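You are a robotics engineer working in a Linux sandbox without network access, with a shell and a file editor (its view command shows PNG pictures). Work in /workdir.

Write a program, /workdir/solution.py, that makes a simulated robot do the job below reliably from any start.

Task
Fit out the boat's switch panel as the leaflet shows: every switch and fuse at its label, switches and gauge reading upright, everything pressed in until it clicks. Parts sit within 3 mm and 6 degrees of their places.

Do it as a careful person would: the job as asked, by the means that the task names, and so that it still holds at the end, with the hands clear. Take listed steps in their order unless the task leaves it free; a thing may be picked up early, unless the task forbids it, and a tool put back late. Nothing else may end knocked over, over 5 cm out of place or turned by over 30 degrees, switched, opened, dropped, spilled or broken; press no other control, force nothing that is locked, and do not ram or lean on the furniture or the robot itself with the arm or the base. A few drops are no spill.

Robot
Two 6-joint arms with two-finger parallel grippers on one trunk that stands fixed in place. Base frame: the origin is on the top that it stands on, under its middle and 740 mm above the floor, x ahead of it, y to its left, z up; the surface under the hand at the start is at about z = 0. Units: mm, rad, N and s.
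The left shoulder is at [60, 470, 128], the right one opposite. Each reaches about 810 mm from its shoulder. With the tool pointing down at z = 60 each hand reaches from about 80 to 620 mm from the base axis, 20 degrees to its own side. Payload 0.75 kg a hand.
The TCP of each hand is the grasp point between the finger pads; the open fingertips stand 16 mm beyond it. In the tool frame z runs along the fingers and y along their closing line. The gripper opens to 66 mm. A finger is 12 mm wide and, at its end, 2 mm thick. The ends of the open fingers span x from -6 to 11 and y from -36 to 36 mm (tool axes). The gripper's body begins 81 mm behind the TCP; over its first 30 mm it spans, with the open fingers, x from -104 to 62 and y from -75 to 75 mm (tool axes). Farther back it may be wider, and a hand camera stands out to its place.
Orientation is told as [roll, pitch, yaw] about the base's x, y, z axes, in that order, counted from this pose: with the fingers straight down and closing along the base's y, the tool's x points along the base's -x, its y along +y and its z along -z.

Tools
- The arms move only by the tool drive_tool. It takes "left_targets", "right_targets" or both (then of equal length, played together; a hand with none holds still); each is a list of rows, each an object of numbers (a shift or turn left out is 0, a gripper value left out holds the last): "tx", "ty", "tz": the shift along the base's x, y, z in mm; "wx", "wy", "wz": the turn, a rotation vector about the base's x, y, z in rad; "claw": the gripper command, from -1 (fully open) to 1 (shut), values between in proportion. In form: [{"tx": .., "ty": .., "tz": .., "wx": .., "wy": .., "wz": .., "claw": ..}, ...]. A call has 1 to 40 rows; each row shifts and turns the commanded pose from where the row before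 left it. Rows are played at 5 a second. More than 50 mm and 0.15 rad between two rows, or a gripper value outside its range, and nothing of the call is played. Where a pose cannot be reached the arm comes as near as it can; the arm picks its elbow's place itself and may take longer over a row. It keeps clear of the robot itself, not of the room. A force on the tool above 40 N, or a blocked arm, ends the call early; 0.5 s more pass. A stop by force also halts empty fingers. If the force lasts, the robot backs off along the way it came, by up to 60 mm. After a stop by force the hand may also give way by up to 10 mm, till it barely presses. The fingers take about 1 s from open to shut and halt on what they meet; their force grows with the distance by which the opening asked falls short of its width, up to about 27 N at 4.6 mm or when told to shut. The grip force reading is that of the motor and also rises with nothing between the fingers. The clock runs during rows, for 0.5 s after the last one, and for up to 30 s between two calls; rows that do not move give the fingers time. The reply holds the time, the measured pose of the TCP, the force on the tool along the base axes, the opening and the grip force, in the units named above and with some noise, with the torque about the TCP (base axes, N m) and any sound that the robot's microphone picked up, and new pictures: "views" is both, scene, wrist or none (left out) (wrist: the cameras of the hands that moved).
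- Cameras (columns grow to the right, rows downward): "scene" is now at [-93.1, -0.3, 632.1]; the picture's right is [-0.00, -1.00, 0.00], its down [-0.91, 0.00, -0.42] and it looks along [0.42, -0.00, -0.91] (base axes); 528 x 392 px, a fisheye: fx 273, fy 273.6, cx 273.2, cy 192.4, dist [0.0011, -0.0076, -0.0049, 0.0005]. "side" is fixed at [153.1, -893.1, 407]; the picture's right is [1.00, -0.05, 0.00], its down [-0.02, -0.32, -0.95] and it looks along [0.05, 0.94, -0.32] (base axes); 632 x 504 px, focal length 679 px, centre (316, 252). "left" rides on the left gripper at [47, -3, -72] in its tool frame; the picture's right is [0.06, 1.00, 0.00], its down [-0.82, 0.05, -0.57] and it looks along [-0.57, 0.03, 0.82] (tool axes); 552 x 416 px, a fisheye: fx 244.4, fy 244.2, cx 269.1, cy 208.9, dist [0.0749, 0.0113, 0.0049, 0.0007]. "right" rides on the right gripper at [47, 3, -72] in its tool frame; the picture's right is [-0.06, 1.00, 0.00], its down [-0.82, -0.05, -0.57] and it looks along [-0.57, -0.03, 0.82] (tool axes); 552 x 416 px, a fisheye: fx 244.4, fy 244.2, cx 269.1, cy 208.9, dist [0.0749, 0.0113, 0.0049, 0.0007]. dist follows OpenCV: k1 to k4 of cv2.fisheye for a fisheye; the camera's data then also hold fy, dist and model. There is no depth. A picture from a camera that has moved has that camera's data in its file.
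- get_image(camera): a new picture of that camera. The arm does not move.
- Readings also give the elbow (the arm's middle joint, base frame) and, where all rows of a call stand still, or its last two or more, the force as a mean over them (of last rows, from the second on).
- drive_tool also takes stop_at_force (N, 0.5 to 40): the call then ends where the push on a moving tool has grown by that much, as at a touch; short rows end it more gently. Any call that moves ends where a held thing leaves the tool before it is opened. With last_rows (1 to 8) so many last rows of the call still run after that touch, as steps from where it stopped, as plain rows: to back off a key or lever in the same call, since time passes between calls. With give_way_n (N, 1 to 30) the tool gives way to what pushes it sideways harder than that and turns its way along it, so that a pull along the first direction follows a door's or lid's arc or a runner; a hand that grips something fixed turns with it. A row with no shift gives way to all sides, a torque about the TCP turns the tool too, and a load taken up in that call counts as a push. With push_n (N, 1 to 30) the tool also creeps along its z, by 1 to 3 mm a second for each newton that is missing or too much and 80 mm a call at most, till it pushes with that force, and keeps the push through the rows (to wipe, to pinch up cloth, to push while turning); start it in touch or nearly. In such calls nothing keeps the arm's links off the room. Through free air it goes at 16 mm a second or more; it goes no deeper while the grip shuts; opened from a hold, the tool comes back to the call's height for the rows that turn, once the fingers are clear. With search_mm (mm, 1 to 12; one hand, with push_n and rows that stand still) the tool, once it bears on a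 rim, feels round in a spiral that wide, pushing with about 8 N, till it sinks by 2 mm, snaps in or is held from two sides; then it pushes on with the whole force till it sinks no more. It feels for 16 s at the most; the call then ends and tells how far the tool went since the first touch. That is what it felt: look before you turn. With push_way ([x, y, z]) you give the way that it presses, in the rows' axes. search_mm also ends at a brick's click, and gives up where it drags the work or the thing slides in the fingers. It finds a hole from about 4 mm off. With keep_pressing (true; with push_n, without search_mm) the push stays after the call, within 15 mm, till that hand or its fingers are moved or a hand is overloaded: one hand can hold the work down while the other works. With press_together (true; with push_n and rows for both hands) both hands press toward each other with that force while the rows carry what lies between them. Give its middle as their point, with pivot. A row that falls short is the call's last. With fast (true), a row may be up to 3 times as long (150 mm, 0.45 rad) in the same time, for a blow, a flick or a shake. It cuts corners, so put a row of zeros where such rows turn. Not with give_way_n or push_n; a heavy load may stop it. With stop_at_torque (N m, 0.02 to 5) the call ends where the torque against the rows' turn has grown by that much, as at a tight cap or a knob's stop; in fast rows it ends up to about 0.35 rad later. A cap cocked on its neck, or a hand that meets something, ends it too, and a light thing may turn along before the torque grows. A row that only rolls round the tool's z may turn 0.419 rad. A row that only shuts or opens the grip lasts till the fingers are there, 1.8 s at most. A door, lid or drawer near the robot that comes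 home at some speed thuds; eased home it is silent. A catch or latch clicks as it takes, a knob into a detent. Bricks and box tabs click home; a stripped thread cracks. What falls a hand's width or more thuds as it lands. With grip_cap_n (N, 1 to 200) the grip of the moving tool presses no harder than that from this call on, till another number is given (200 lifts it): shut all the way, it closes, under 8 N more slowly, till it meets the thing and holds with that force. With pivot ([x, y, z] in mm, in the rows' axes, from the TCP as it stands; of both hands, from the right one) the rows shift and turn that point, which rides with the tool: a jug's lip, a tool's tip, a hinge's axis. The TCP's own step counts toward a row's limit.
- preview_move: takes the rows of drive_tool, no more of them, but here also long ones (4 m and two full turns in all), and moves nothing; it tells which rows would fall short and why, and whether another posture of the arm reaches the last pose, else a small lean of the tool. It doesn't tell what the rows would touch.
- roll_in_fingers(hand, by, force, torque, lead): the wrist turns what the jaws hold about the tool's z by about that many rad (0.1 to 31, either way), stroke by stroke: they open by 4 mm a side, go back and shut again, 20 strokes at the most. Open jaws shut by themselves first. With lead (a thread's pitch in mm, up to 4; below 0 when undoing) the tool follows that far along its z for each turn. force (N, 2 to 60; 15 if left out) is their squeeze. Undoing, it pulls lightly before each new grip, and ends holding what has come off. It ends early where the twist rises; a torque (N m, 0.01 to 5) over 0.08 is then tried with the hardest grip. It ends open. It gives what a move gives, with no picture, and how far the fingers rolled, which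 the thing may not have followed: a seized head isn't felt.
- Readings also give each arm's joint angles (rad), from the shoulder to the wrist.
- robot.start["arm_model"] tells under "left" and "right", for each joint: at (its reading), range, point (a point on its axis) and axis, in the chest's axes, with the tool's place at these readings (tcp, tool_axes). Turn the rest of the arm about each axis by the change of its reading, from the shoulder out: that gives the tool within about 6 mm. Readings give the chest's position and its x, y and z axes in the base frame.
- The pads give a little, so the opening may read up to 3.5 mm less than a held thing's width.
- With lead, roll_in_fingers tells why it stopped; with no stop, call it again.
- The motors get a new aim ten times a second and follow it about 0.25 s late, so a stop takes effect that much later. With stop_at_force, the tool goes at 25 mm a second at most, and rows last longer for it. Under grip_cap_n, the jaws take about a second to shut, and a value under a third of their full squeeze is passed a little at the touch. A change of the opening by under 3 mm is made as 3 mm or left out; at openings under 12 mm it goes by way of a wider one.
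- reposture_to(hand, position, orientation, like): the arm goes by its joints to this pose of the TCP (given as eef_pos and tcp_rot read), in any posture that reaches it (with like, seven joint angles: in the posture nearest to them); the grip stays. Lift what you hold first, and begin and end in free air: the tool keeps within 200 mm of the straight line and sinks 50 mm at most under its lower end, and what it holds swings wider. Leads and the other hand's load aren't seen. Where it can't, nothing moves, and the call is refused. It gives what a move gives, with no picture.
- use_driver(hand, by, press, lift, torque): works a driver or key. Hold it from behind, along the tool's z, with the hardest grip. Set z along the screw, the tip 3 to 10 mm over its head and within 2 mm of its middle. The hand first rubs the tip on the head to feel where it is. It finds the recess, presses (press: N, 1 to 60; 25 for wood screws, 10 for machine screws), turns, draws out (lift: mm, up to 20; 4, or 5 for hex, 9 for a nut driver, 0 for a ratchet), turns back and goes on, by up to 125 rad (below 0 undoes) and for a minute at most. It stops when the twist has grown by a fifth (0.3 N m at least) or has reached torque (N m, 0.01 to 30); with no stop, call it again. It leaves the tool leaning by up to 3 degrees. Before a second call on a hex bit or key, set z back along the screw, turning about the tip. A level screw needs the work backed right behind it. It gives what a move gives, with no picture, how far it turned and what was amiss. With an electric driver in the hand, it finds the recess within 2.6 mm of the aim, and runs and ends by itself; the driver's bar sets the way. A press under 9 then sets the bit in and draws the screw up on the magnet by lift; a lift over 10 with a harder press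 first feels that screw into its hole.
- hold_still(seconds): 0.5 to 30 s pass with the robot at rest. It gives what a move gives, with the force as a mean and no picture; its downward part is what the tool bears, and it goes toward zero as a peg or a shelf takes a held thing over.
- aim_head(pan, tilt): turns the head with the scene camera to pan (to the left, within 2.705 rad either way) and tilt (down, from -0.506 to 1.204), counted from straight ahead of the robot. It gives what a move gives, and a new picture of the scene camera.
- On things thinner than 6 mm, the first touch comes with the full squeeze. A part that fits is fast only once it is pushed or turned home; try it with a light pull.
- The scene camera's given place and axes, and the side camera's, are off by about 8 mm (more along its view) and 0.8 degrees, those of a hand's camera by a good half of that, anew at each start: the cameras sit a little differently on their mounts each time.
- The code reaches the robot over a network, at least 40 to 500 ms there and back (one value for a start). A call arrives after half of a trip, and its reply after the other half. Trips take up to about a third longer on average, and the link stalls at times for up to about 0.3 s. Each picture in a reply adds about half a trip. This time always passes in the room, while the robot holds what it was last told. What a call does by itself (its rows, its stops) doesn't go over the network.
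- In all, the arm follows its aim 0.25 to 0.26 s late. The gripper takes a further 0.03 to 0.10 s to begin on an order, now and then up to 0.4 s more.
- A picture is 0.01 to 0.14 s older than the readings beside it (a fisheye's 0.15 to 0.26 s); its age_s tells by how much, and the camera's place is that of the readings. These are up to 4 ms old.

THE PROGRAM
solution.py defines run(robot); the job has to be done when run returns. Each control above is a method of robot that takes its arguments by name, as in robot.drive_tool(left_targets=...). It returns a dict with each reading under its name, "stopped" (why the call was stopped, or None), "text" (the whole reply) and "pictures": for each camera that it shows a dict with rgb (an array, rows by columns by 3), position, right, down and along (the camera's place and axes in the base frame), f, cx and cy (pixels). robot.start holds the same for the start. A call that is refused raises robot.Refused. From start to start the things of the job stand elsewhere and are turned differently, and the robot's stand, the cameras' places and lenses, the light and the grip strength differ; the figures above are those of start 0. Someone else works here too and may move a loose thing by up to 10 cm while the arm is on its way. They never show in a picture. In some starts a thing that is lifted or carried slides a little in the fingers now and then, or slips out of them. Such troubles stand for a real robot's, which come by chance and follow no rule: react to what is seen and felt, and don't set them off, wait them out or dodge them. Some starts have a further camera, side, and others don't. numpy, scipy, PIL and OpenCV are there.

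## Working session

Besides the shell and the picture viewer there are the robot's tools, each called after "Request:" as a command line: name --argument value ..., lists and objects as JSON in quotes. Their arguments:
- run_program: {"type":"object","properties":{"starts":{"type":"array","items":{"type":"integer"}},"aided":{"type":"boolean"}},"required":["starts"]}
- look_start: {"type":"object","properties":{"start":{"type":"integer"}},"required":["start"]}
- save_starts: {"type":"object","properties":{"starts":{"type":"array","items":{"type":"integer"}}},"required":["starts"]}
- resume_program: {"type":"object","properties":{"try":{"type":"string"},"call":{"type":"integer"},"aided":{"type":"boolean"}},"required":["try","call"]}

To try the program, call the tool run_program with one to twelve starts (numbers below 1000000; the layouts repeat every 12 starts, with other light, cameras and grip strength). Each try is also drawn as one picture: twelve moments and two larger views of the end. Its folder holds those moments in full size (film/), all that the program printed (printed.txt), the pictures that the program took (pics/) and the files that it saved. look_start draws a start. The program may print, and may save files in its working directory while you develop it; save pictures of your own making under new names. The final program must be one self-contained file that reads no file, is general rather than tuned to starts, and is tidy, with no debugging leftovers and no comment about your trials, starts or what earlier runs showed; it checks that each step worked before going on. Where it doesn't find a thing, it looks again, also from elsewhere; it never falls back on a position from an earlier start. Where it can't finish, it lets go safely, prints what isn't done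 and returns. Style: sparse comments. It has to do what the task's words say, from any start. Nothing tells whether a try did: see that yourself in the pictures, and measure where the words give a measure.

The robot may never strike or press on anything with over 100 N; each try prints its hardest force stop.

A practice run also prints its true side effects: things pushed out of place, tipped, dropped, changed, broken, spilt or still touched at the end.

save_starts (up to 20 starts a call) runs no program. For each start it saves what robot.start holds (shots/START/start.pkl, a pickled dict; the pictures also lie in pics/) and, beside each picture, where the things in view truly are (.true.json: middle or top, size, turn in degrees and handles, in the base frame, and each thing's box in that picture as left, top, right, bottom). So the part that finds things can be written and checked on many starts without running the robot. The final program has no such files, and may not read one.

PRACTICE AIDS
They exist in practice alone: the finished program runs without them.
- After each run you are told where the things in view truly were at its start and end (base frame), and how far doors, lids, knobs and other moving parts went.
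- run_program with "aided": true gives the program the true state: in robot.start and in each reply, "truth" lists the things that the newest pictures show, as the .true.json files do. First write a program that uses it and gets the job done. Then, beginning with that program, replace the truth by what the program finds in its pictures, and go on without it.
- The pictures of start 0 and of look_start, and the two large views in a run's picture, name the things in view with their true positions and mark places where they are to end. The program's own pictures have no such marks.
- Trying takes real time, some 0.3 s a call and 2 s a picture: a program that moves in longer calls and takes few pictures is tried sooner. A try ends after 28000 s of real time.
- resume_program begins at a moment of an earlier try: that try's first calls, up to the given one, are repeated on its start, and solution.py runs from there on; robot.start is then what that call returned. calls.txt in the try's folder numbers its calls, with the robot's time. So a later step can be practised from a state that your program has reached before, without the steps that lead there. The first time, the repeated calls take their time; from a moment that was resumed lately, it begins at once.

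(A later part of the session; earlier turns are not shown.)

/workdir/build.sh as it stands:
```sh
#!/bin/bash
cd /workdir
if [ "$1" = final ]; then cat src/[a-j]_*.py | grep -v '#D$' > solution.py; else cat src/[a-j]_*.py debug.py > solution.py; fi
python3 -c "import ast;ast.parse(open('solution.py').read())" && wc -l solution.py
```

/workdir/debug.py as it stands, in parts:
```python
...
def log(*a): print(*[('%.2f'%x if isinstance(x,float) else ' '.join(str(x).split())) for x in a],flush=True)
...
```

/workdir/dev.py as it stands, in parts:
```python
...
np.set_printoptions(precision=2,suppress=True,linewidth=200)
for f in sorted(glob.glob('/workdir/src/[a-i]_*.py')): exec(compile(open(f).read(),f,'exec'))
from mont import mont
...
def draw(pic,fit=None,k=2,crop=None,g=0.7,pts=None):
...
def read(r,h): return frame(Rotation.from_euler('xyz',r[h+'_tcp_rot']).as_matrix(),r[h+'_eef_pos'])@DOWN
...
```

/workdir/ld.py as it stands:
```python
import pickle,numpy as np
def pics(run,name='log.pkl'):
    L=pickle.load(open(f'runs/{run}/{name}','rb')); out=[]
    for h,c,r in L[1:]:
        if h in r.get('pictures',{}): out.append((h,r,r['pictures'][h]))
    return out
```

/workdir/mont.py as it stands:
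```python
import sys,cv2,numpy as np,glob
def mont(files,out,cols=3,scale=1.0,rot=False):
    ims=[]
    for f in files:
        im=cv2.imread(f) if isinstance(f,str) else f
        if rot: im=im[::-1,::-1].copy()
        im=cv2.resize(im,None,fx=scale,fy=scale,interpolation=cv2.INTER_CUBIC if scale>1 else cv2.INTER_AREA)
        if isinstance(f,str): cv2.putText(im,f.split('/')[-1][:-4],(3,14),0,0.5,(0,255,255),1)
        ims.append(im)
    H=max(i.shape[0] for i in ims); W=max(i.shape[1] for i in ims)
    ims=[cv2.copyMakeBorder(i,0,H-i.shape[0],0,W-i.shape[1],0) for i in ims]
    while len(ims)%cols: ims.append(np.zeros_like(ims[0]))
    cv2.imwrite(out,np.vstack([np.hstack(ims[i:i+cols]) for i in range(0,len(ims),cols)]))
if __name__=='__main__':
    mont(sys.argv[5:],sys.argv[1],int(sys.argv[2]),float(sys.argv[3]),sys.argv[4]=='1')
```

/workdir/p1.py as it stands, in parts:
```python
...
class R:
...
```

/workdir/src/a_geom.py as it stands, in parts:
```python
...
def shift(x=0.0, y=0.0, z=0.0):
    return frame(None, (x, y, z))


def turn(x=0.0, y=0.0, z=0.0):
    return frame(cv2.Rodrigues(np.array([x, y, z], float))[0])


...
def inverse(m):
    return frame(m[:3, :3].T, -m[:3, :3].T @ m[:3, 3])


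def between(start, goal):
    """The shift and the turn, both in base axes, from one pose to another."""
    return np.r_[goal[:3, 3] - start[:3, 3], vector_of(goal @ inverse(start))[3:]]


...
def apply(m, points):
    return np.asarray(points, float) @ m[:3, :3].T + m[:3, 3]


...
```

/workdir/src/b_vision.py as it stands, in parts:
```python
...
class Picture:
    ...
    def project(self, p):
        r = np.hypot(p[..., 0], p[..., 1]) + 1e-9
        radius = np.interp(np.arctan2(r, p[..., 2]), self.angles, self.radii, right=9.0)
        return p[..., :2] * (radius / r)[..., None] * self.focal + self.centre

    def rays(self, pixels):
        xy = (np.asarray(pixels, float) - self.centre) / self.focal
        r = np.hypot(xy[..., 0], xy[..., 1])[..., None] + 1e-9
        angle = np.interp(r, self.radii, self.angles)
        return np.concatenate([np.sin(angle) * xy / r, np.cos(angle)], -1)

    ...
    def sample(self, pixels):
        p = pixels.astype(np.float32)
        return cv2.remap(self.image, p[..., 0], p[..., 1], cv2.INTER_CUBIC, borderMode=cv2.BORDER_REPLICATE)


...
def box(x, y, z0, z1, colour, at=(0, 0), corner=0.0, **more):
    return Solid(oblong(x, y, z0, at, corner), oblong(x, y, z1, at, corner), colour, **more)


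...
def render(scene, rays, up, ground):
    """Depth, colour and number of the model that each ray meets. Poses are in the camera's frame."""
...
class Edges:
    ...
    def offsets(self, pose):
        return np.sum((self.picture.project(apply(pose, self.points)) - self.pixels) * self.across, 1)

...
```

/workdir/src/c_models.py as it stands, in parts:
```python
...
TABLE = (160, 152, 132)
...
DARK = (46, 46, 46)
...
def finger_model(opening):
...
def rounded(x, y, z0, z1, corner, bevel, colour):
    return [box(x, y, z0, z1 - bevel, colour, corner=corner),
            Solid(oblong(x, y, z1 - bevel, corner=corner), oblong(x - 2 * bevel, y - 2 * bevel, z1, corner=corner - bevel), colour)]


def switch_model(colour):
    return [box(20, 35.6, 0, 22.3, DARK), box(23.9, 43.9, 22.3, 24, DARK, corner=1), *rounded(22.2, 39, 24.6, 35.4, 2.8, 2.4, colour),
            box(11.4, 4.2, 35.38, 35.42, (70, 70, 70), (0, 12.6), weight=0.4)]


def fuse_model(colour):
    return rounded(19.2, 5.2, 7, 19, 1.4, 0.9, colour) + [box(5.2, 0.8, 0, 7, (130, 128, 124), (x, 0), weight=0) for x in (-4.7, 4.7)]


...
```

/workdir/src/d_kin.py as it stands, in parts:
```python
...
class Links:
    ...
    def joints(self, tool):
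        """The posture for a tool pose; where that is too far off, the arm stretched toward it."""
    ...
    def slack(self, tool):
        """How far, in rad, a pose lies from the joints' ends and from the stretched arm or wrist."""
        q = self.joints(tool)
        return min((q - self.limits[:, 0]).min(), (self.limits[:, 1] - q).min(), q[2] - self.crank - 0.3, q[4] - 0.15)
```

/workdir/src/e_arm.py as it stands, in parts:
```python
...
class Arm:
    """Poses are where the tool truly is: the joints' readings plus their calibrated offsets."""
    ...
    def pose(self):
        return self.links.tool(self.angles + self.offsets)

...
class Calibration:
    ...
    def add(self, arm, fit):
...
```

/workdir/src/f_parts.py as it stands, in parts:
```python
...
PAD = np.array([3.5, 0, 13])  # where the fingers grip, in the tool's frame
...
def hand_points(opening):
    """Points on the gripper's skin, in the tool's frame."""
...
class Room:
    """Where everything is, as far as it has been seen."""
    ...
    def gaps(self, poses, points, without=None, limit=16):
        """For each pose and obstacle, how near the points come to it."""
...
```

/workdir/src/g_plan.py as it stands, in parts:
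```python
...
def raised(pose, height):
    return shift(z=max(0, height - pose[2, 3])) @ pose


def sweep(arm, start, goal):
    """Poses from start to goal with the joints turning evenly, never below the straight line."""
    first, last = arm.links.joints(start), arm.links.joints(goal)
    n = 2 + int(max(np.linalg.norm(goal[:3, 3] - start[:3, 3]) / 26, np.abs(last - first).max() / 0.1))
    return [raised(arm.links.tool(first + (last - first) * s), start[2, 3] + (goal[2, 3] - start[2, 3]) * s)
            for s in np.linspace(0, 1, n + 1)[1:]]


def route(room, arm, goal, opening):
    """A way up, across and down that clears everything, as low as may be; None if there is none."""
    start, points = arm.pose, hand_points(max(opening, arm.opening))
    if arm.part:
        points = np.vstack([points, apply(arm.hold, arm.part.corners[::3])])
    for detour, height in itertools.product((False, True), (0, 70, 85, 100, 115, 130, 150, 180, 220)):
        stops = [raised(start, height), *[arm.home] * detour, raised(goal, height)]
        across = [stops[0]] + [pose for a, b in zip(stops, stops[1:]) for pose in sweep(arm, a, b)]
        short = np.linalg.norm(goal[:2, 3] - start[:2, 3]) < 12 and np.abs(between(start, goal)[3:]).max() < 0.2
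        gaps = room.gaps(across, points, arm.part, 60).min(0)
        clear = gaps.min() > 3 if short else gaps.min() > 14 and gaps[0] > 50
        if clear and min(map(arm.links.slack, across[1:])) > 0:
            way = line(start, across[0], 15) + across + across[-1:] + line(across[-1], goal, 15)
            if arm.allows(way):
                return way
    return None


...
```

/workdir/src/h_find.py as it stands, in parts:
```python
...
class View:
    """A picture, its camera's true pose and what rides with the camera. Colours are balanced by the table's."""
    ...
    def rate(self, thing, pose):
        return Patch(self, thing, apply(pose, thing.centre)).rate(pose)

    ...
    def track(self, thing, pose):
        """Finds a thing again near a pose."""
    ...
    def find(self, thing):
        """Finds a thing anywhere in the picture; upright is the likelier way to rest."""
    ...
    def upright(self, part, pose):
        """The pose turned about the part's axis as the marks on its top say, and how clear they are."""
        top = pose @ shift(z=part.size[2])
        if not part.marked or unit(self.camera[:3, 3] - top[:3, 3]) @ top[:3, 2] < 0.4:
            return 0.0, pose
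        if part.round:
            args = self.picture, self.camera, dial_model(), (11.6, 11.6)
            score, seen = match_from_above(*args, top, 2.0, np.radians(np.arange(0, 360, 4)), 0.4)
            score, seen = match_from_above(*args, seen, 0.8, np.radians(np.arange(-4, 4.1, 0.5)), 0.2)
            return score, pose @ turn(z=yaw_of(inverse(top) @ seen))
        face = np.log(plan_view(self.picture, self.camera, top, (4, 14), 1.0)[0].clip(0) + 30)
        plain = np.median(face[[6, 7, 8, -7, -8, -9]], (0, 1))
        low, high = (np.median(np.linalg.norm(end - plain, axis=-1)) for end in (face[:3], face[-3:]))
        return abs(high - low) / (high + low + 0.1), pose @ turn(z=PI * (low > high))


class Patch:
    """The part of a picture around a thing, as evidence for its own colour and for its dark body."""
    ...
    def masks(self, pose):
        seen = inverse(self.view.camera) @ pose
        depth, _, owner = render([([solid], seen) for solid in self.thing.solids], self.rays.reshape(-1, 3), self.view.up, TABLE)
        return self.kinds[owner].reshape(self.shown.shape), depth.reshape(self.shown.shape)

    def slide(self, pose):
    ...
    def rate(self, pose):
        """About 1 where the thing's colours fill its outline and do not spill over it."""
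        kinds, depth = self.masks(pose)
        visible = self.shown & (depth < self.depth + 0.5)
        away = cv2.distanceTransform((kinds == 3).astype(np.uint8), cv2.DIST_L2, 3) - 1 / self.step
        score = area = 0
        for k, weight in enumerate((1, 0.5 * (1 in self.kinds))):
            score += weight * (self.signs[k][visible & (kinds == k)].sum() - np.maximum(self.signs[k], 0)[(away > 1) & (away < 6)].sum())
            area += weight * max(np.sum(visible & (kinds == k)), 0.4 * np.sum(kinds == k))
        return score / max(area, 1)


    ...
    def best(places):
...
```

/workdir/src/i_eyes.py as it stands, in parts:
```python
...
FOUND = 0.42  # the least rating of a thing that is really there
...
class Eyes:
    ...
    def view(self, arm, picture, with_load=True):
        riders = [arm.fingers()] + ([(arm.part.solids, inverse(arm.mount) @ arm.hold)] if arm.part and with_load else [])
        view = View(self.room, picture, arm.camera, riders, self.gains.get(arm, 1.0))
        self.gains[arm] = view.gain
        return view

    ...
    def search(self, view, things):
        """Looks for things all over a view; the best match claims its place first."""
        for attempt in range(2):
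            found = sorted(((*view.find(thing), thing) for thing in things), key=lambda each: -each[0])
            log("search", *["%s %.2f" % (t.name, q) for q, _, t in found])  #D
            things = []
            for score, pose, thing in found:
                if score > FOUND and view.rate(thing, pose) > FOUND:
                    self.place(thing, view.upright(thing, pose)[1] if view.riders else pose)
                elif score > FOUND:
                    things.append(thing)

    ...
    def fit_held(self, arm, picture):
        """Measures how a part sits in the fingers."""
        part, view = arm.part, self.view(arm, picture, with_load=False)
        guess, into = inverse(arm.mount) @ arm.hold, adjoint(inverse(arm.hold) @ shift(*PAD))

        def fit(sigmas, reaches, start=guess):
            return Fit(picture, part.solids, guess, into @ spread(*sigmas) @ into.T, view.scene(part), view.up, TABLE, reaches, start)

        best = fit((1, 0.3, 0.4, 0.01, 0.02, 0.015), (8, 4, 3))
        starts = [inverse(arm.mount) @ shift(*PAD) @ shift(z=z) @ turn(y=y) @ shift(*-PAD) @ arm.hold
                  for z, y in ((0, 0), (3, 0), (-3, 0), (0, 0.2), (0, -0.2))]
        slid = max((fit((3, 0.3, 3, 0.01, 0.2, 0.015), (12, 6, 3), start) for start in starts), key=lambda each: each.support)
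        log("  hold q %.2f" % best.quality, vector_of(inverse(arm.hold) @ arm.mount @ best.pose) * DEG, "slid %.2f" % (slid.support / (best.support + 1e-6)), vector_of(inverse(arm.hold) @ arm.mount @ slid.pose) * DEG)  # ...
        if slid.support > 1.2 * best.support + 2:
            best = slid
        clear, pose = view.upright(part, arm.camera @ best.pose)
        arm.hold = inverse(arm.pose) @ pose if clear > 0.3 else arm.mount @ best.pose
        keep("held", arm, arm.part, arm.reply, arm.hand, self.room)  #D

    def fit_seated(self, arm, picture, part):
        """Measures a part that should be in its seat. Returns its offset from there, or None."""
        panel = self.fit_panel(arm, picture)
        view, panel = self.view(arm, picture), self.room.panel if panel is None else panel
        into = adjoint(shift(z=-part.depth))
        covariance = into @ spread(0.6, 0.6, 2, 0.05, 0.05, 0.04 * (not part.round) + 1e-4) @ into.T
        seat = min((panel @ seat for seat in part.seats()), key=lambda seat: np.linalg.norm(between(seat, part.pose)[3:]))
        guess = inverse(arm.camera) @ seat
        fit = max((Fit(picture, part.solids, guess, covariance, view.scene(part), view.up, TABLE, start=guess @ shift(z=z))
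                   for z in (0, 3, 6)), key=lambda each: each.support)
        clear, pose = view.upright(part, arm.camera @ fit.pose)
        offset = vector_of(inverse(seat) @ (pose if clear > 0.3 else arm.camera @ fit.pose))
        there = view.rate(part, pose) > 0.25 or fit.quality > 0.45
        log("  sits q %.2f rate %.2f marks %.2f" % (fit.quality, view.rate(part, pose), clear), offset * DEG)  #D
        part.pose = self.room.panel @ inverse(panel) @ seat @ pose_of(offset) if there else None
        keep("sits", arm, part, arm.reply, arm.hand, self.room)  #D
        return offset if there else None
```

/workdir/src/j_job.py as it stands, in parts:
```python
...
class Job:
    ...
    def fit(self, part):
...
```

View /workdir/v/a.png

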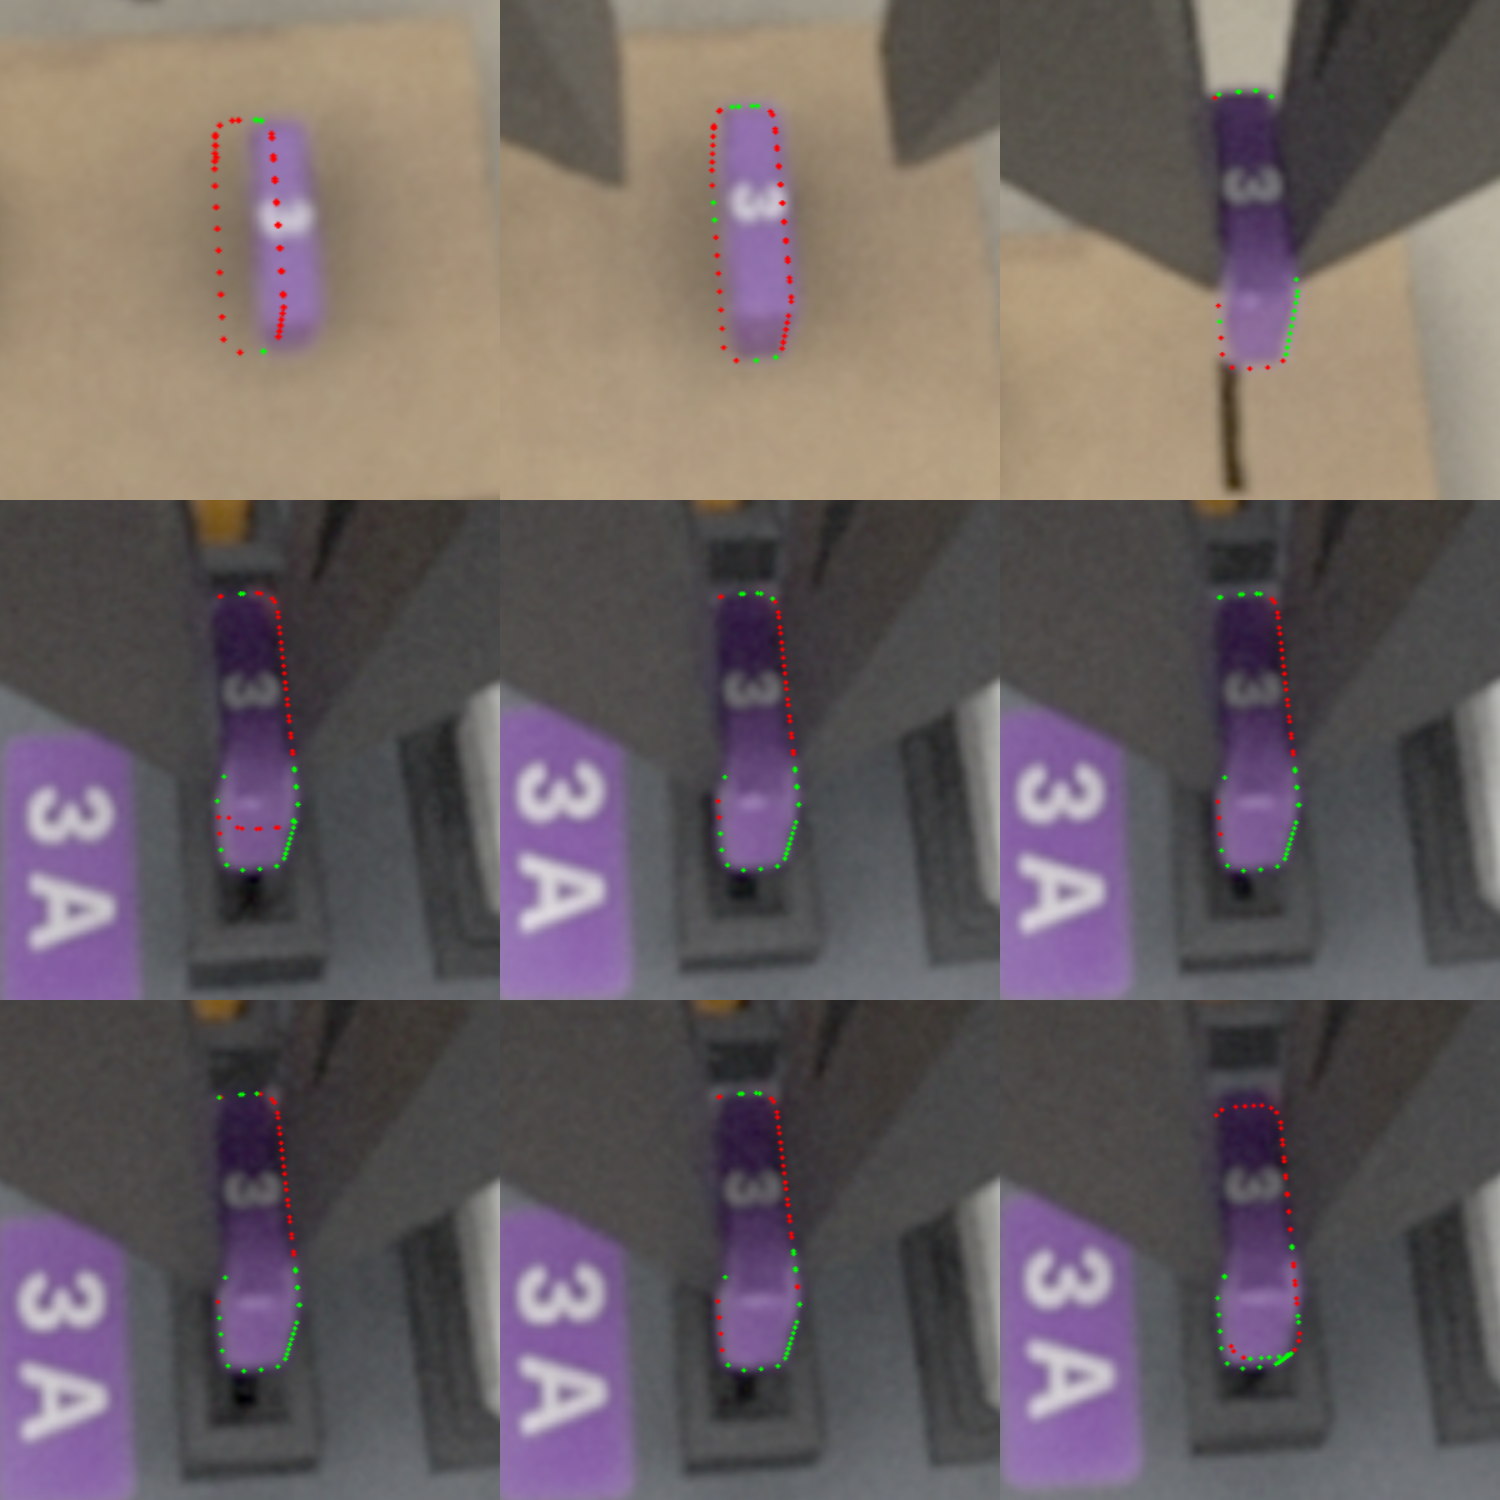

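```bash
cd /workdir && export OMP_NUM_THREADS=1 && cat >> dev.py <<'EOF'
def load(run): return pickle.load(open(glob.glob(f'/workdir/runs/{run}*')[0]+'/log.pkl','rb'))
def reroom(k):
    room=Room([np.array([60,470,128.]),np.array([60,-470,128.])]); room.panel,room.leaflet,room.stand.pose=k['panel'],k['leaflet'],k['stand']
    for p in room.parts: p.pose=k['poses'][p.name]
    return room,{p.name:p for p in room.parts}
def review(k,load=False):
    room,parts=reroom(k); riders=[(finger_model(k['opening']),inverse(k['mount']))]
    return View(room,Picture(k['pic']),k['tool']@k['mount'],riders),parts
def patchim(view,thing,pose,n=330):
    P=Patch(view,thing,apply(pose,thing.centre)); kinds,depth=P.masks(pose)
    px=view.picture.project(P.rays); real=view.picture.sample(px).clip(0,255)
    ims=[255*(real[...,::-1]/255)**0.7]+[np.dstack([s*0,np.maximum(s,0)*255,np.maximum(-s,0)*255]) for s in P.signs]
    out=[]
    for j,im in enumerate(ims):
        im=cv2.resize(im.astype(np.uint8),(n,n),interpolation=cv2.INTER_NEAREST); K=cv2.resize(kinds.astype(np.uint8),(n,n),interpolation=cv2.INTER_NEAREST)
        im[cv2.dilate(K,np.ones((2,2)))!=K]=(255,255,255); out.append(im[::-1,::-1].copy())
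    cv2.putText(out[0],'%s %.2f'%(thing.name,P.rate(pose)),(3,14),0,0.5,(0,255,255),1)
    return out
EOF
cat > e1.py <<'EOF'
from dev import *
K=load('025'); out=[]
for name,n in (('green switch',1),('white switch',1),('red switch',0)):
    k=[k for k in K if k['tag']=='pre' and k['part']==name][n]
    v,parts=review(k); p=parts[name]; s,pose=v.track(p,p.pose); print(s,v.gain); out+=patchim(v,p,pose)
k=[k for k in K if k['tag']=='look'][0]; v,parts=review(k); p=parts['red fuse']; s,pose=v.find(p); print(s,pose[:3,3]); out+=patchim(v,p,pose)
mont(out,'v/a.png',3); cv2.imwrite('v/b.png',draw(v.picture))
EOF
python3 e1.py
```

```text
0.3351937419038199 [1.28 1.27 1.26]
0.4680956550266432 [1.11 1.08 1.09]
0.5816414883824623 [1.1  1.08 1.1 ]
0.180102549101177 [ 147.17 -261.24    7.01]
```

View /workdir/v/a.png

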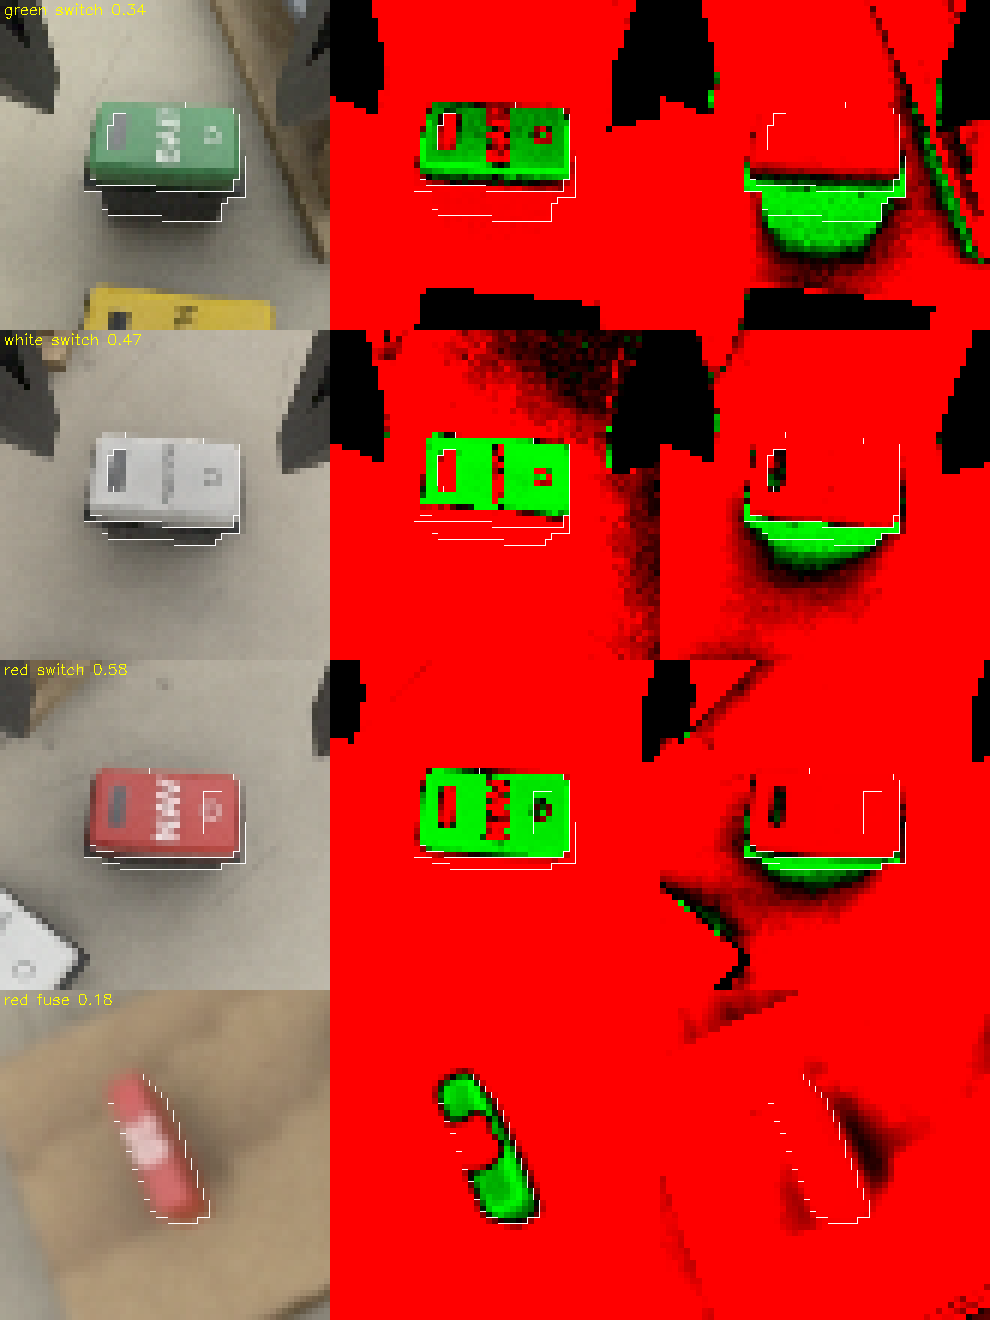

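View /workdir/v/b.png

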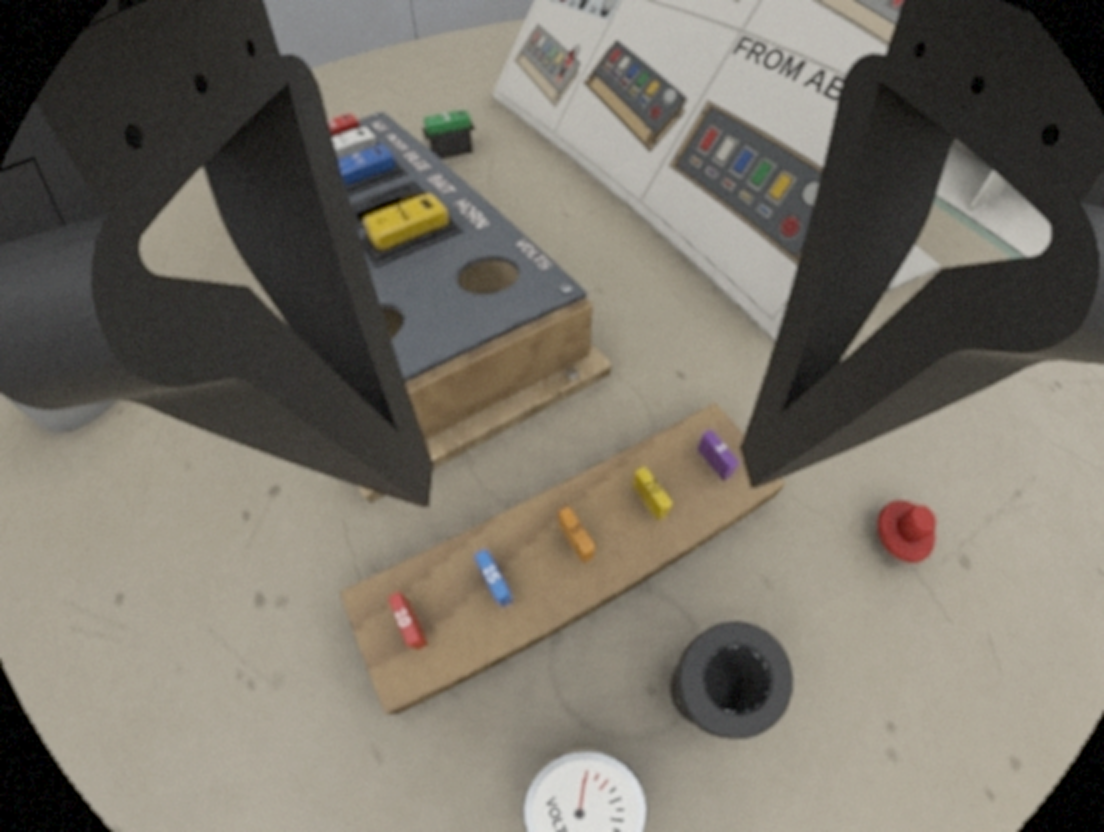

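```bash
cd /workdir && export OMP_NUM_THREADS=1 && cat p1.py | head -40; tail -30 runs/025_start0/calls.txt | cut -c1-200
```

```text
from dev import *
import time
def truths(s):
    T={}
    for f in glob.glob(f'shots/{s}/pics/*.true.json'):
        d=json.load(open(f))
        for t in (d if isinstance(d,list) else d.get('things',d.get('truth'))): T[t['name']]=t
    return T
def tname(p): return {'gauge':'volt gauge','outlet':'power outlet','dust cap':'rubber dust cap'}.get(p.name,p.name.replace('switch','rocker switch'))
class R:
    class Refused(Exception): pass
    def reposture_to(s,**k): raise s.Refused()
if __name__=='__main__':
  Arm.reaches=lambda s,p: np.linalg.norm((p[:3,3]-200*p[:3,2]-s.links.shoulder)[:2])>160
  for s in (0,1,3,5,8):
    r=R(); r.start=pickle.load(open(f'shots/{s}/start.pkl','rb')); arms=[Arm(r,h) for h in HANDS]; T=truths(s); room=Room([a.links.shoulder for a in arms])
    room.panel=find_panel(Picture(r.start['pictures']['scene']))[1]
    P=lambda t,z=None: flat(*t['centre'][:2],np.radians(t['yaw']),t['foot_top_z'][0])
    room.stand=P(T['fuse stand'])
    if 'switch panel leaflet' in T: room.leaflet=P(T['switch panel leaflet'])@shift(y=-96.5)
    for p in room.parts:
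        t=T[tname(p)]; p.pose=P(t) if t['tilt']<5 else flat(*t['centre'][:2],np.radians(t['yaw']))@p.rests()[1]
    o=[]; t0=time.time()
    for p in room.parts:
        for k in range(3):
            pl=plan_for(room,arms,p)
            if pl is None: o.append('NONE'); break
            o.append('%s%d/%.1f/%d%s'%(pl.arm.hand[0],np.degrees(pl.grip.angle),pl.grip.slant+1e-6,pl.opening-pl.grip.width,'' if pl.to_seat else '>')); p.pose=pl.goal
            if pl.to_seat: break
    print(s,'%.0fs'%(time.time()-t0),' '.join(o))
597 1095.9 s drive_tool
598 1097.5 s drive_tool
599 1098.6 s drive_tool
600 1100.2 s drive_tool
601 1101.8 s drive_tool
602 1103.4 s drive_tool
603 1105.0 s drive_tool
604 1106.9 s drive_tool
605 1108.3 s drive_tool
606 1109.7 s drive_tool
607 1111.1 s drive_tool
608 1113.3 s drive_tool
609 1115.5 s drive_tool
610 1116.8 s drive_tool
611 1119.0 s drive_tool
612 1121.2 s drive_tool
613 1123.2 s drive_tool
614 1124.6 s drive_tool
615 1126.6 s drive_tool
616 1128.8 s drive_tool
617 1130.5 s drive_tool
618 1131.8 s drive_tool
619 1133.1 s drive_tool
620 1134.4 s drive_tool
621 1135.7 s drive_tool
622 1137.0 s drive_tool
623 1138.2 s drive_tool
624 1139.5 s drive_tool
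625 1140.8 s drive_tool
626 1142.0 s drive_tool
```

```bash
cd /workdir && export OMP_NUM_THREADS=1 && cat > e2.py <<'EOF'
from dev import *
from p1 import R
K=load('025'); k=[k for k in K if k['tag']=='sits'][-1]; room,parts=reroom(k)
r=R(); r.start=pickle.load(open('shots/0/start.pkl','rb')); arm=Arm(r,'right'); arm.angles=arm.links.joints(raised(k['tool'],105)); arm.opening=14
print(arm.pose, arm.angles, arm.links.limits.T)
start,points=arm.pose,hand_points(14); goal=arm.home
for height in (0,115,130,150,180,220):
    stops=[raised(start,height),raised(goal,height)]
    across=[stops[0]]+sweep(arm,*stops); gaps=room.gaps(across,points,None,60).min(0)
    print(height,gaps,min(map(arm.links.slack,across[1:])))
EOF
python3 e2.py; grep -c preview runs/025_start0/calls.txt
```

```text
[[ -0.01  -1.    -0.02 184.  ]
 [ -0.97   0.01  -0.23  43.85]
 [  0.23   0.01  -0.97 125.02]
 [  0.     0.     0.     1.  ]] [ 1.35  1.03  0.25 -0.04  2.1  -0.23] [[-3.05 -1.82  0.03 -3.05 -1.83 -3.05]
 [ 3.05  1.22  3.11  3.05  2.2   3.05]]
0 [60.   60.   60.   60.   60.   50.95 60.   60.   60.   60.   50.03 46.9  57.27 60.   60.   45.7  60.   60.   60.   60.   60.  ] -0.15541486346983022
115 [60.   60.   60.   60.   60.   50.95 60.   60.   60.   60.   50.03 46.9  57.27 60.   60.   45.7  60.   60.   60.   60.   60.  ] -0.15541486346983022
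130 [60.   60.   60.   60.   60.   55.93 60.   60.   60.   60.   54.52 51.73 60.   60.   60.   50.14 60.   60.   60.   60.   60.  ] -0.205990291112257
150 [60. 60. 60. 60. 60. 60. 60. 60. 60. 60. 60. 60. 60. 60. 60. 60. 60. 60. 60. 60. 60.] -0.20599029111224995
180 [60. 60. 60. 60. 60. 60. 60. 60. 60. 60. 60. 60. 60. 60. 60. 60. 60. 60. 60. 60. 60.] -0.20599029111224995
220 [60. 60. 60. 60. 60. 60. 60. 60. 60. 60. 60. 60. 60. 60. 60. 60. 60. 60. 60. 60. 60.] -0.3
137
```

```bash
cd /workdir && export OMP_NUM_THREADS=1 && python3 - <<'EOF'
import re
def sub(f,a,b,n=1):
    s=open(f).read(); assert s.count(a)>=1,(f,a); open(f,'w').write(s.replace(a,b))
sub('src/c_models.py','''def switch_model(colour):
    return [box(20, 35.6, 0, 22.3, DARK), box(23.9, 43.9, 22.3, 24, DARK, corner=1), *rounded(22.2, 39, 24.6, 35.4, 2.8, 2.4, colour),
            box(11.4, 4.2, 35.38, 35.42, (70, 70, 70), (0, 12.6), weight=0.4)]


def fuse_model(colour):
    return rounded(19.2, 5.2, 7, 19, 1.4, 0.9, colour) + [box(5.2, 0.8, 0, 7, (130, 128, 124), (x, 0), weight=0) for x in (-4.7, 4.7)]
''','''def lettering(x, y, z, colour, at=(0, 0)):
    return box(x, y, z - 0.02, z + 0.02, np.add(colour, 8), at, weight=0)


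def switch_model(colour):
    return [box(20, 35.6, 0, 22.3, DARK), box(23.9, 43.9, 22.3, 24, DARK, corner=1),
            *rounded(22.2, 39, 24.6, 35.4, 2.8, 2.4, colour), lettering(18, 8, 35.4, colour),
            lettering(12, 6, 35.4, colour, (0, 12.6)), lettering(12, 6, 35.4, colour, (0, -12.6))]


def fuse_model(colour):
    blades = [box(5.2, 0.8, 0, 7, (130, 128, 124), (x, 0), weight=0) for x in (-4.7, 4.7)]
    return [*rounded(19.2, 5.2, 7, 19, 1.4, 0.9, colour), lettering(7.5, 5.2, 19, colour), *blades]
''')
sub('src/h_find.py','''            score += weight * (self.signs[k][visible & (kinds == k)].sum() - np.maximum(self.signs[k], 0)[(away > 1) & (away < 6)].sum())
            area += weight * max(np.sum(visible & (kinds == k)), 0.4 * np.sum(kinds == k))
        return score / max(area, 1)''','''            score += weight * self.signs[k][visible & (kinds == k)].sum()
            area += weight * max(np.sum(visible & (kinds == k)), 0.4 * np.sum(kinds == k))
        return (score - np.maximum(self.signs[0], 0)[(away > 1) & (away < 6)].sum()) / max(area, 1)''')
sub('src/h_find.py','''        low, high = (np.median(np.linalg.norm(end - plain, axis=-1)) for end in (face[:3], face[-3:]))''',
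'''        low, high = (np.percentile(np.linalg.norm(end - plain, axis=-1).mean(0), 20) for end in (face[:3], face[-3:]))''')
sub('src/h_find.py','top, (4, 14), 1.0)','top, (5, 14), 1.0)')
EOF
cat > e3.py <<'EOF'
from dev import *
K=load(sys.argv[1]); seen={}
for k in K:
    if k['tag'] in('pre','sits') and k['poses'][k['part']] is not None:
        n=seen[k['part'],k['tag']]=seen.get((k['part'],k['tag']),0)+1
        if n>2: continue
        v,parts=review(k); p=parts[k['part']]
        if k['tag']=='pre': s,pose=v.track(p,p.pose)
        else: pose=p.pose; s=v.rate(p,pose)
        print(k['tag'],p.name,'%.2f'%s,'marks %.2f'%v.upright(p,pose)[0])
    if k['tag']=='look':
        v,parts=review(k); print('look',*['%s %.2f'%(p.name,v.find(p)[0]) for p in parts.values()])
EOF
python3 e3.py 025; cat d1.py
```

```text
pre red switch 0.84 marks 0.62
pre red switch 0.83 marks 0.60
sits red switch 0.70 marks 0.63
pre white switch 0.57 marks 0.89
pre white switch 0.50 marks 0.79
sits white switch 0.58 marks 0.79
pre blue switch 0.86 marks 0.65
pre blue switch 0.85 marks 0.54
sits blue switch 0.79 marks 0.60
pre green switch 0.82 marks 0.81
pre green switch 0.55 marks 0.52
pre yellow switch 0.74 marks 0.81
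pre yellow switch 0.68 marks 0.80
sits yellow switch 0.45 marks 0.69
look red switch 0.21 white switch 0.23 blue switch 0.26 green switch 0.72 yellow switch 0.25 orange fuse 0.77 purple fuse 0.66 red fuse 0.53 yellow fuse 0.74 blue fuse 0.79 gauge 0.76 outlet 0.78 dust cap 0.86
pre orange fuse 0.77 marks 0.00
pre orange fuse 0.78 marks 0.00
sits orange fuse 0.80 marks 0.00
pre purple fuse 0.83 marks 0.00
pre purple fuse 0.85 marks 0.00
from dev import *
from p1 import truths,tname
import time
for s in map(int,sys.argv[1:]):
    S=pickle.load(open(f'shots/{s}/start.pkl','rb')); T=truths(s); room=Room([(60,470,128),(60,-470,128)]); pic=Picture(S['pictures']['scene']); t0=time.time()
    room.panel=find_panel(pic)[1]; f=Fit(pic,PANEL,inverse(pic.pose)@room.panel,spread(15,15,15,.015,.015,.015)); v=View(room,pic,room.panel@inverse(f.pose))
    sc,L=find_leaflet(v); t=T.get('switch panel leaflet'); o=['leaf %.2f'%sc+(str(np.round(vector_of(inverse(flat(*t['centre'][:2],np.radians(t['yaw']))@shift(y=-96.5))@L)*DEG)[[0,1,5]]) if t else str(L[:2,3].round()))]; room.leaflet=L
    for p in [room.stand]+room.parts[:5]+room.parts[10:]+room.parts[5:10]:
        q,X=v.find(p); t=T.get(tname(p))
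        if X is None or t is None: o.append(p.name[:3]+' none'); continue
        e=np.linalg.norm(apply(X,p.centre)-t['centre']); dy=abs(wrap(np.degrees(yaw_of(X))-t['yaw'],180))*(not p.round)
        o.append('%s %.2f%s'%(p.name[:3],q,'(%d,%d,%d)'%(e,dy,np.degrees(tilt_of(X))) if e>14 or dy>12 or abs(np.degrees(tilt_of(X))-t['tilt'])>15 else ''))
        if q>.45 and 'fuse' not in p.name[-4:]: p.pose=X
    print(s,'%.0fs'%(time.time()-t0),' '.join(o),flush=True)
```

```bash
cd /workdir && export OMP_NUM_THREADS=1 && cat > ed.py <<'EOF'
def sub(f,a,b):
    import glob
    f=glob.glob('/workdir/src/'+f+'_*.py')[0] if len(f)==1 else f
    s=open(f).read(); assert s.count(a)==1,(f,s.count(a),a); open(f,'w').write(s.replace(a,b))
EOF
python3 - <<'EOF'
from ed import sub
sub('h','''        depth, _, owner = render([([solid], seen) for solid in self.thing.solids], self.rays.reshape(-1, 3), self.view.up, TABLE)
        return self.kinds[owner].reshape(self.shown.shape), depth.reshape(self.shown.shape)
''','''        depth, colour, owner = render([([solid], seen) for solid in self.thing.solids], self.rays.reshape(-1, 3), self.view.up, TABLE)
        kinds = self.kinds[owner]
        kinds[(kinds == 0) & (min(self.thing.colour) > 200) & (colour.min(1) < 170)] = 2  # white in the shade tells nothing
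        return kinds.reshape(self.shown.shape), depth.reshape(self.shown.shape)
''')
sub('i','''            if score > FOUND:
                clear, turned''','''            if score > FOUND - 0.12 * (pose is not None and np.linalg.norm(between(each.pose, pose)[:3]) < 6):
                clear, turned''')
sub('i','''        starts = [inverse(arm.mount) @ shift(*PAD) @ shift(z=z) @ turn(y=y) @ shift(*-PAD) @ arm.hold
                  for z, y in ((0, 0), (3, 0), (-3, 0), (0, 0.2), (0, -0.2))]
        slid = max((fit((3, 0.3, 3, 0.01, 0.2, 0.015), (12, 6, 3), start) for start in starts), key=lambda each: each.support)
''','''        starts = [inverse(arm.mount) @ shift(*PAD) @ shift(z=z) @ turn(y=y) @ shift(*-PAD) @ arm.hold
                  for z, y in ((0, 0), (3, 0), (-3, 0), (0, 0.2), (0, -0.2))]
        slid = max((fit((3, 0.3, 3, 0.01, 0.2, 0.015), (12, 6, 3), start) for start in starts), key=lambda each: each.support)
        apart = np.sqrt(np.mean(np.square(slid.edges.offsets(guess) - slid.edges.offsets(slid.pose)))) if slid.support else 0
        log("  apart", apart, view.rate(part, arm.camera @ best.pose), view.rate(part, arm.camera @ slid.pose))  #D
''')
sub('i','if slid.support > 1.2 * best.support + 2:','if apart > 2.5 and slid.support > 1.3 * best.support + 2:')
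sub('g','''        if clear and min(map(arm.links.slack, across[1:])) > 0:''','''        if clear and min(map(arm.links.slack, across[1:])) > min(0, arm.links.slack(start) - 0.01):''')
EOF
python3 e3.py 025 | grep white; python3 d1.py 0 1 2 3 4 5 & python3 d1.py 6 7 8 9 10 11; wait; ./build.sh
```

```text
pre white switch 0.74 marks 0.89
pre white switch 0.71 marks 0.79
sits white switch 0.76 marks 0.79
look red switch 0.21 white switch 0.17 blue switch 0.26 green switch 0.72 yellow switch 0.25 orange fuse 0.77 purple fuse 0.66 red fuse 0.53 yellow fuse 0.74 blue fuse 0.79 gauge 0.76 outlet 0.78 dust cap 0.86
0 9s leaf 0.59[ 1.  9. -3.] fus 0.55 red 0.65 whi 0.80 blu 0.71 gre 0.61 yel 0.62 gau 0.88 out 0.66 dus 0.53 ora 0.11 pur 0.14 red none yel 0.08 blu none
6 10s leaf 0.54[-73. -35.] fus 0.50 red 0.56 whi 0.74(15,3,0) blu 0.73(17,0,0) gre 0.57 yel 0.52 gau 0.94 out 0.37(484,0,0) dus 0.70 ora none pur 0.07 red none yel none blu none
1 9s leaf 0.56[ 1. 16. -0.] fus 0.50 red 0.68 whi 0.79 blu 0.74 gre 0.62 yel 0.65 gau 0.93 out 0.51(592,0,0) dus 0.68 ora 0.18 pur none red none yel 0.10 blu none
7 9s leaf 0.84[-18.  10.  -0.] fus 0.57(19,0,0) red 0.73 whi 0.86 blu 0.77(15,0,0) gre 0.65(16,0,0) yel 0.63 gau 0.94(17,0,0) out 0.63(19,0,0) dus 0.71(21,0,0) ora 0.18(18,1,0) pur 0.30(19,0,0) red 0.11(17,0,0) yel 0.24(18,1,0) blu 0.27(18,0,0)
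2 9s leaf 0.54[-14.  -3.  -1.] fus 0.47 red 0.69 whi 0.80 blu 0.71 gre 0.52 yel 0.63 gau 0.93 out 0.71 dus 0.52(8,0,55) ora none pur 0.12 red 0.13(204,68,90) yel none blu none
8 9s leaf 0.65[ 6. -0. -0.] fus 0.52 red 0.73 whi 0.80 blu 0.80 gre 0.67 yel 0.67 gau 0.92 out 0.70 dus 0.82 ora 0.24 pur 0.16 red 0.12 yel 0.45 blu 0.19
3 9s leaf 0.61[-7. -9. -1.] fus 0.57 red 0.68 whi 0.82 blu 0.76 gre 0.67 yel 0.65 gau 0.93 out 0.67 dus 0.63 ora 0.36 pur 0.22 red 0.09 yel 0.36 blu 0.17
9 10s leaf 0.52[-113.  -15.] fus 0.53 red 0.69 whi 0.85 blu 0.75 gre 0.48 yel 0.63 gau 0.92 out 0.38(194,0,0) dus 0.73 ora 0.06 pur 0.28 red none yel none blu 0.37
4 9s leaf 0.59[-5. 11. -0.] fus 0.44(15,0,0) red 0.73 whi 0.75 blu 0.63 gre 0.65 yel 0.63 gau 0.92(15,0,0) out 0.71(18,0,83) dus 0.74(17,0,0) ora 0.52(26,2,90) pur none red 0.20(24,14,90) yel 0.46(28,21,90) blu none
10 9s leaf 0.83[ 7.  0. -1.] fus 0.61 red 0.68 whi 0.83 blu 0.69 gre 0.59 yel 0.63 gau 0.88 out 0.70 dus 0.73 ora 0.36 pur 0.36 red none yel 0.29 blu 0.26
5 9s leaf 0.70[-0. -7. -1.] fus 0.60 red 0.70 whi 0.78 blu 0.76 gre 0.68 yel 0.62 gau 0.92 out 0.46(110,0,0) dus 0.71 ora 0.08 pur 0.11 red none yel 0.07 blu 0.07
11 9s leaf 0.62[ 6.  7. -2.] fus 0.54 red 0.67 whi 0.87 blu 0.71(14,0,0) gre 0.48 yel 0.59(14,0,0) gau 0.91 out 0.66(14,0,0) dus 0.62(14,0,0) ora 0.16(14,0,0) pur none red none yel 0.29 blu 0.17(14,0,0)
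1765 solution.py
```

Request:
run_program --starts '[0,13]'

```text
start 0: the program ran to its end; ended at 1251 s after 719 calls; force stops 0; side effects: none; picture: runs/026_start0/film.png
truly, at the start (base frame, mm): red rocker switch middle [89.0, 114.0, 18.0], turned -53.0 degrees; white rocker switch middle [100.0, 169.0, 18.0], turned -85.0 degrees; blue rocker switch middle [118.0, 238.0, 18.0], turned -56.0 degrees; green rocker switch middle [321.0, 84.0, 18.0], turned -105.0 degrees; yellow rocker switch middle [329.0, 135.0, 18.0], turned -108.0 degrees; orange fuse middle [214.0, -266.0, 17.0], turned -94.0 degrees; purple fuse middle [281.0, -271.0, 17.0], turned -94.0 degrees; red fuse middle [146.0, -262.0, 17.0], turned -94.0 degrees; yellow fuse middle [248.0, -269.0, 17.0], turned -94.0 degrees; blue fuse middle [180.0, -264.0, 17.0], turned -94.0 degrees; volt gauge middle [164.0, -344.0, 17.0], turned -104.0 degrees; power outlet middle [223.0, -339.0, 20.0], turned -101.0 degrees; rubber dust cap middle [336.0, -349.0, 12.0], turned -66.0 degrees; switch panel leaflet middle [488.0, -34.0, 133.0], turned -96.0 degrees; fuse stand middle [214.0, -266.0, 7.0], turned -4.0 degrees
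truly, at the end (base frame, mm): red rocker switch middle [225.0, 72.0, 46.0], turned -90.0 degrees; white rocker switch middle [225.0, 30.0, 46.0], turned -90.0 degrees; blue rocker switch middle [225.0, -12.0, 46.0], turned -90.0 degrees; green rocker switch middle [225.0, -54.0, 46.0], turned -90.0 degrees; yellow rocker switch middle [225.0, -96.0, 46.0], turned -90.0 degrees; orange fuse middle [183.0, 72.0, 59.0], turned -90.0 degrees; purple fuse middle [183.0, 30.0, 59.0], turned -90.0 degrees; red fuse middle [183.0, -12.0, 59.0], turned -90.0 degrees; yellow fuse middle [183.0, -54.0, 59.0], turned -90.0 degrees; blue fuse middle [183.0, -96.0, 59.0], turned -90.0 degrees; volt gauge middle [244.0, -148.0, 41.0], turned -90.0 degrees; power outlet middle [186.0, -148.0, 38.0], turned 122.0 degrees; rubber dust cap middle [186.0, -148.0, 61.0], turned 131.0 degrees; fuse stand middle [215.0, -266.0, 7.0], turned -4.0 degrees; motor rotor middle [235.0, -840.0, 50.0], turned -80.0 degrees

start 13: the program ran to its end; ended at 1190 s after 684 calls; force stops 0; side effects: none; picture: runs/026_start13/film.png
truly, at the start (base frame, mm): red rocker switch middle [134.0, 267.0, 18.0], turned -124.0 degrees; white rocker switch middle [40.0, 123.0, 18.0], turned -74.0 degrees; blue rocker switch middle [241.0, 224.0, 18.0], turned -105.0 degrees; green rocker switch middle [215.0, 166.0, 18.0], turned -108.0 degrees; yellow rocker switch middle [316.0, 211.0, 18.0], turned -112.0 degrees; orange fuse middle [197.0, -246.0, 17.0], turned -96.0 degrees; purple fuse middle [265.0, -253.0, 17.0], turned -96.0 degrees; red fuse middle [129.0, -239.0, 17.0], turned -96.0 degrees; yellow fuse middle [231.0, -250.0, 17.0], turned -96.0 degrees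; blue fuse middle [163.0, -243.0, 17.0], turned -96.0 degrees; volt gauge middle [46.0, -306.0, 17.0], turned -98.0 degrees; power outlet middle [162.0, -354.0, 20.0], turned -84.0 degrees; rubber dust cap middle [246.0, -346.0, 12.0], turned -97.0 degrees; switch panel leaflet middle [486.0, -136.0, 133.0], turned -74.0 degrees; fuse stand middle [197.0, -246.0, 7.0], turned -6.0 degrees
truly, at the end (base frame, mm): red rocker switch middle [225.0, 72.0, 46.0], turned -91.0 degrees; white rocker switch middle [225.0, 30.0, 46.0], turned -90.0 degrees; blue rocker switch middle [225.0, -12.0, 46.0], turned -90.0 degrees; green rocker switch middle [225.0, -54.0, 46.0], turned -90.0 degrees; yellow rocker switch middle [225.0, -96.0, 46.0], turned -90.0 degrees; orange fuse middle [183.0, 72.0, 59.0], turned -90.0 degrees; purple fuse middle [183.0, 30.0, 59.0], turned -91.0 degrees; red fuse middle [183.0, -12.0, 59.0], turned -90.0 degrees; yellow fuse middle [183.0, -54.0, 59.0], turned -90.0 degrees; blue fuse middle [183.0, -96.0, 59.0], turned -92.0 degrees; volt gauge middle [244.0, -148.0, 41.0], turned -90.0 degrees; power outlet middle [186.0, -148.0, 38.0], turned 64.0 degrees; rubber dust cap middle [186.0, -148.0, 61.0], turned -6.0 degrees; fuse stand middle [206.0, -246.0, 7.0], turned -6.0 degrees; switch panel leaflet middle [486.0, -136.0, 133.0], turned -74.0 degrees; motor rotor middle [235.0, -840.0, 50.0], turned -80.0 degrees
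```

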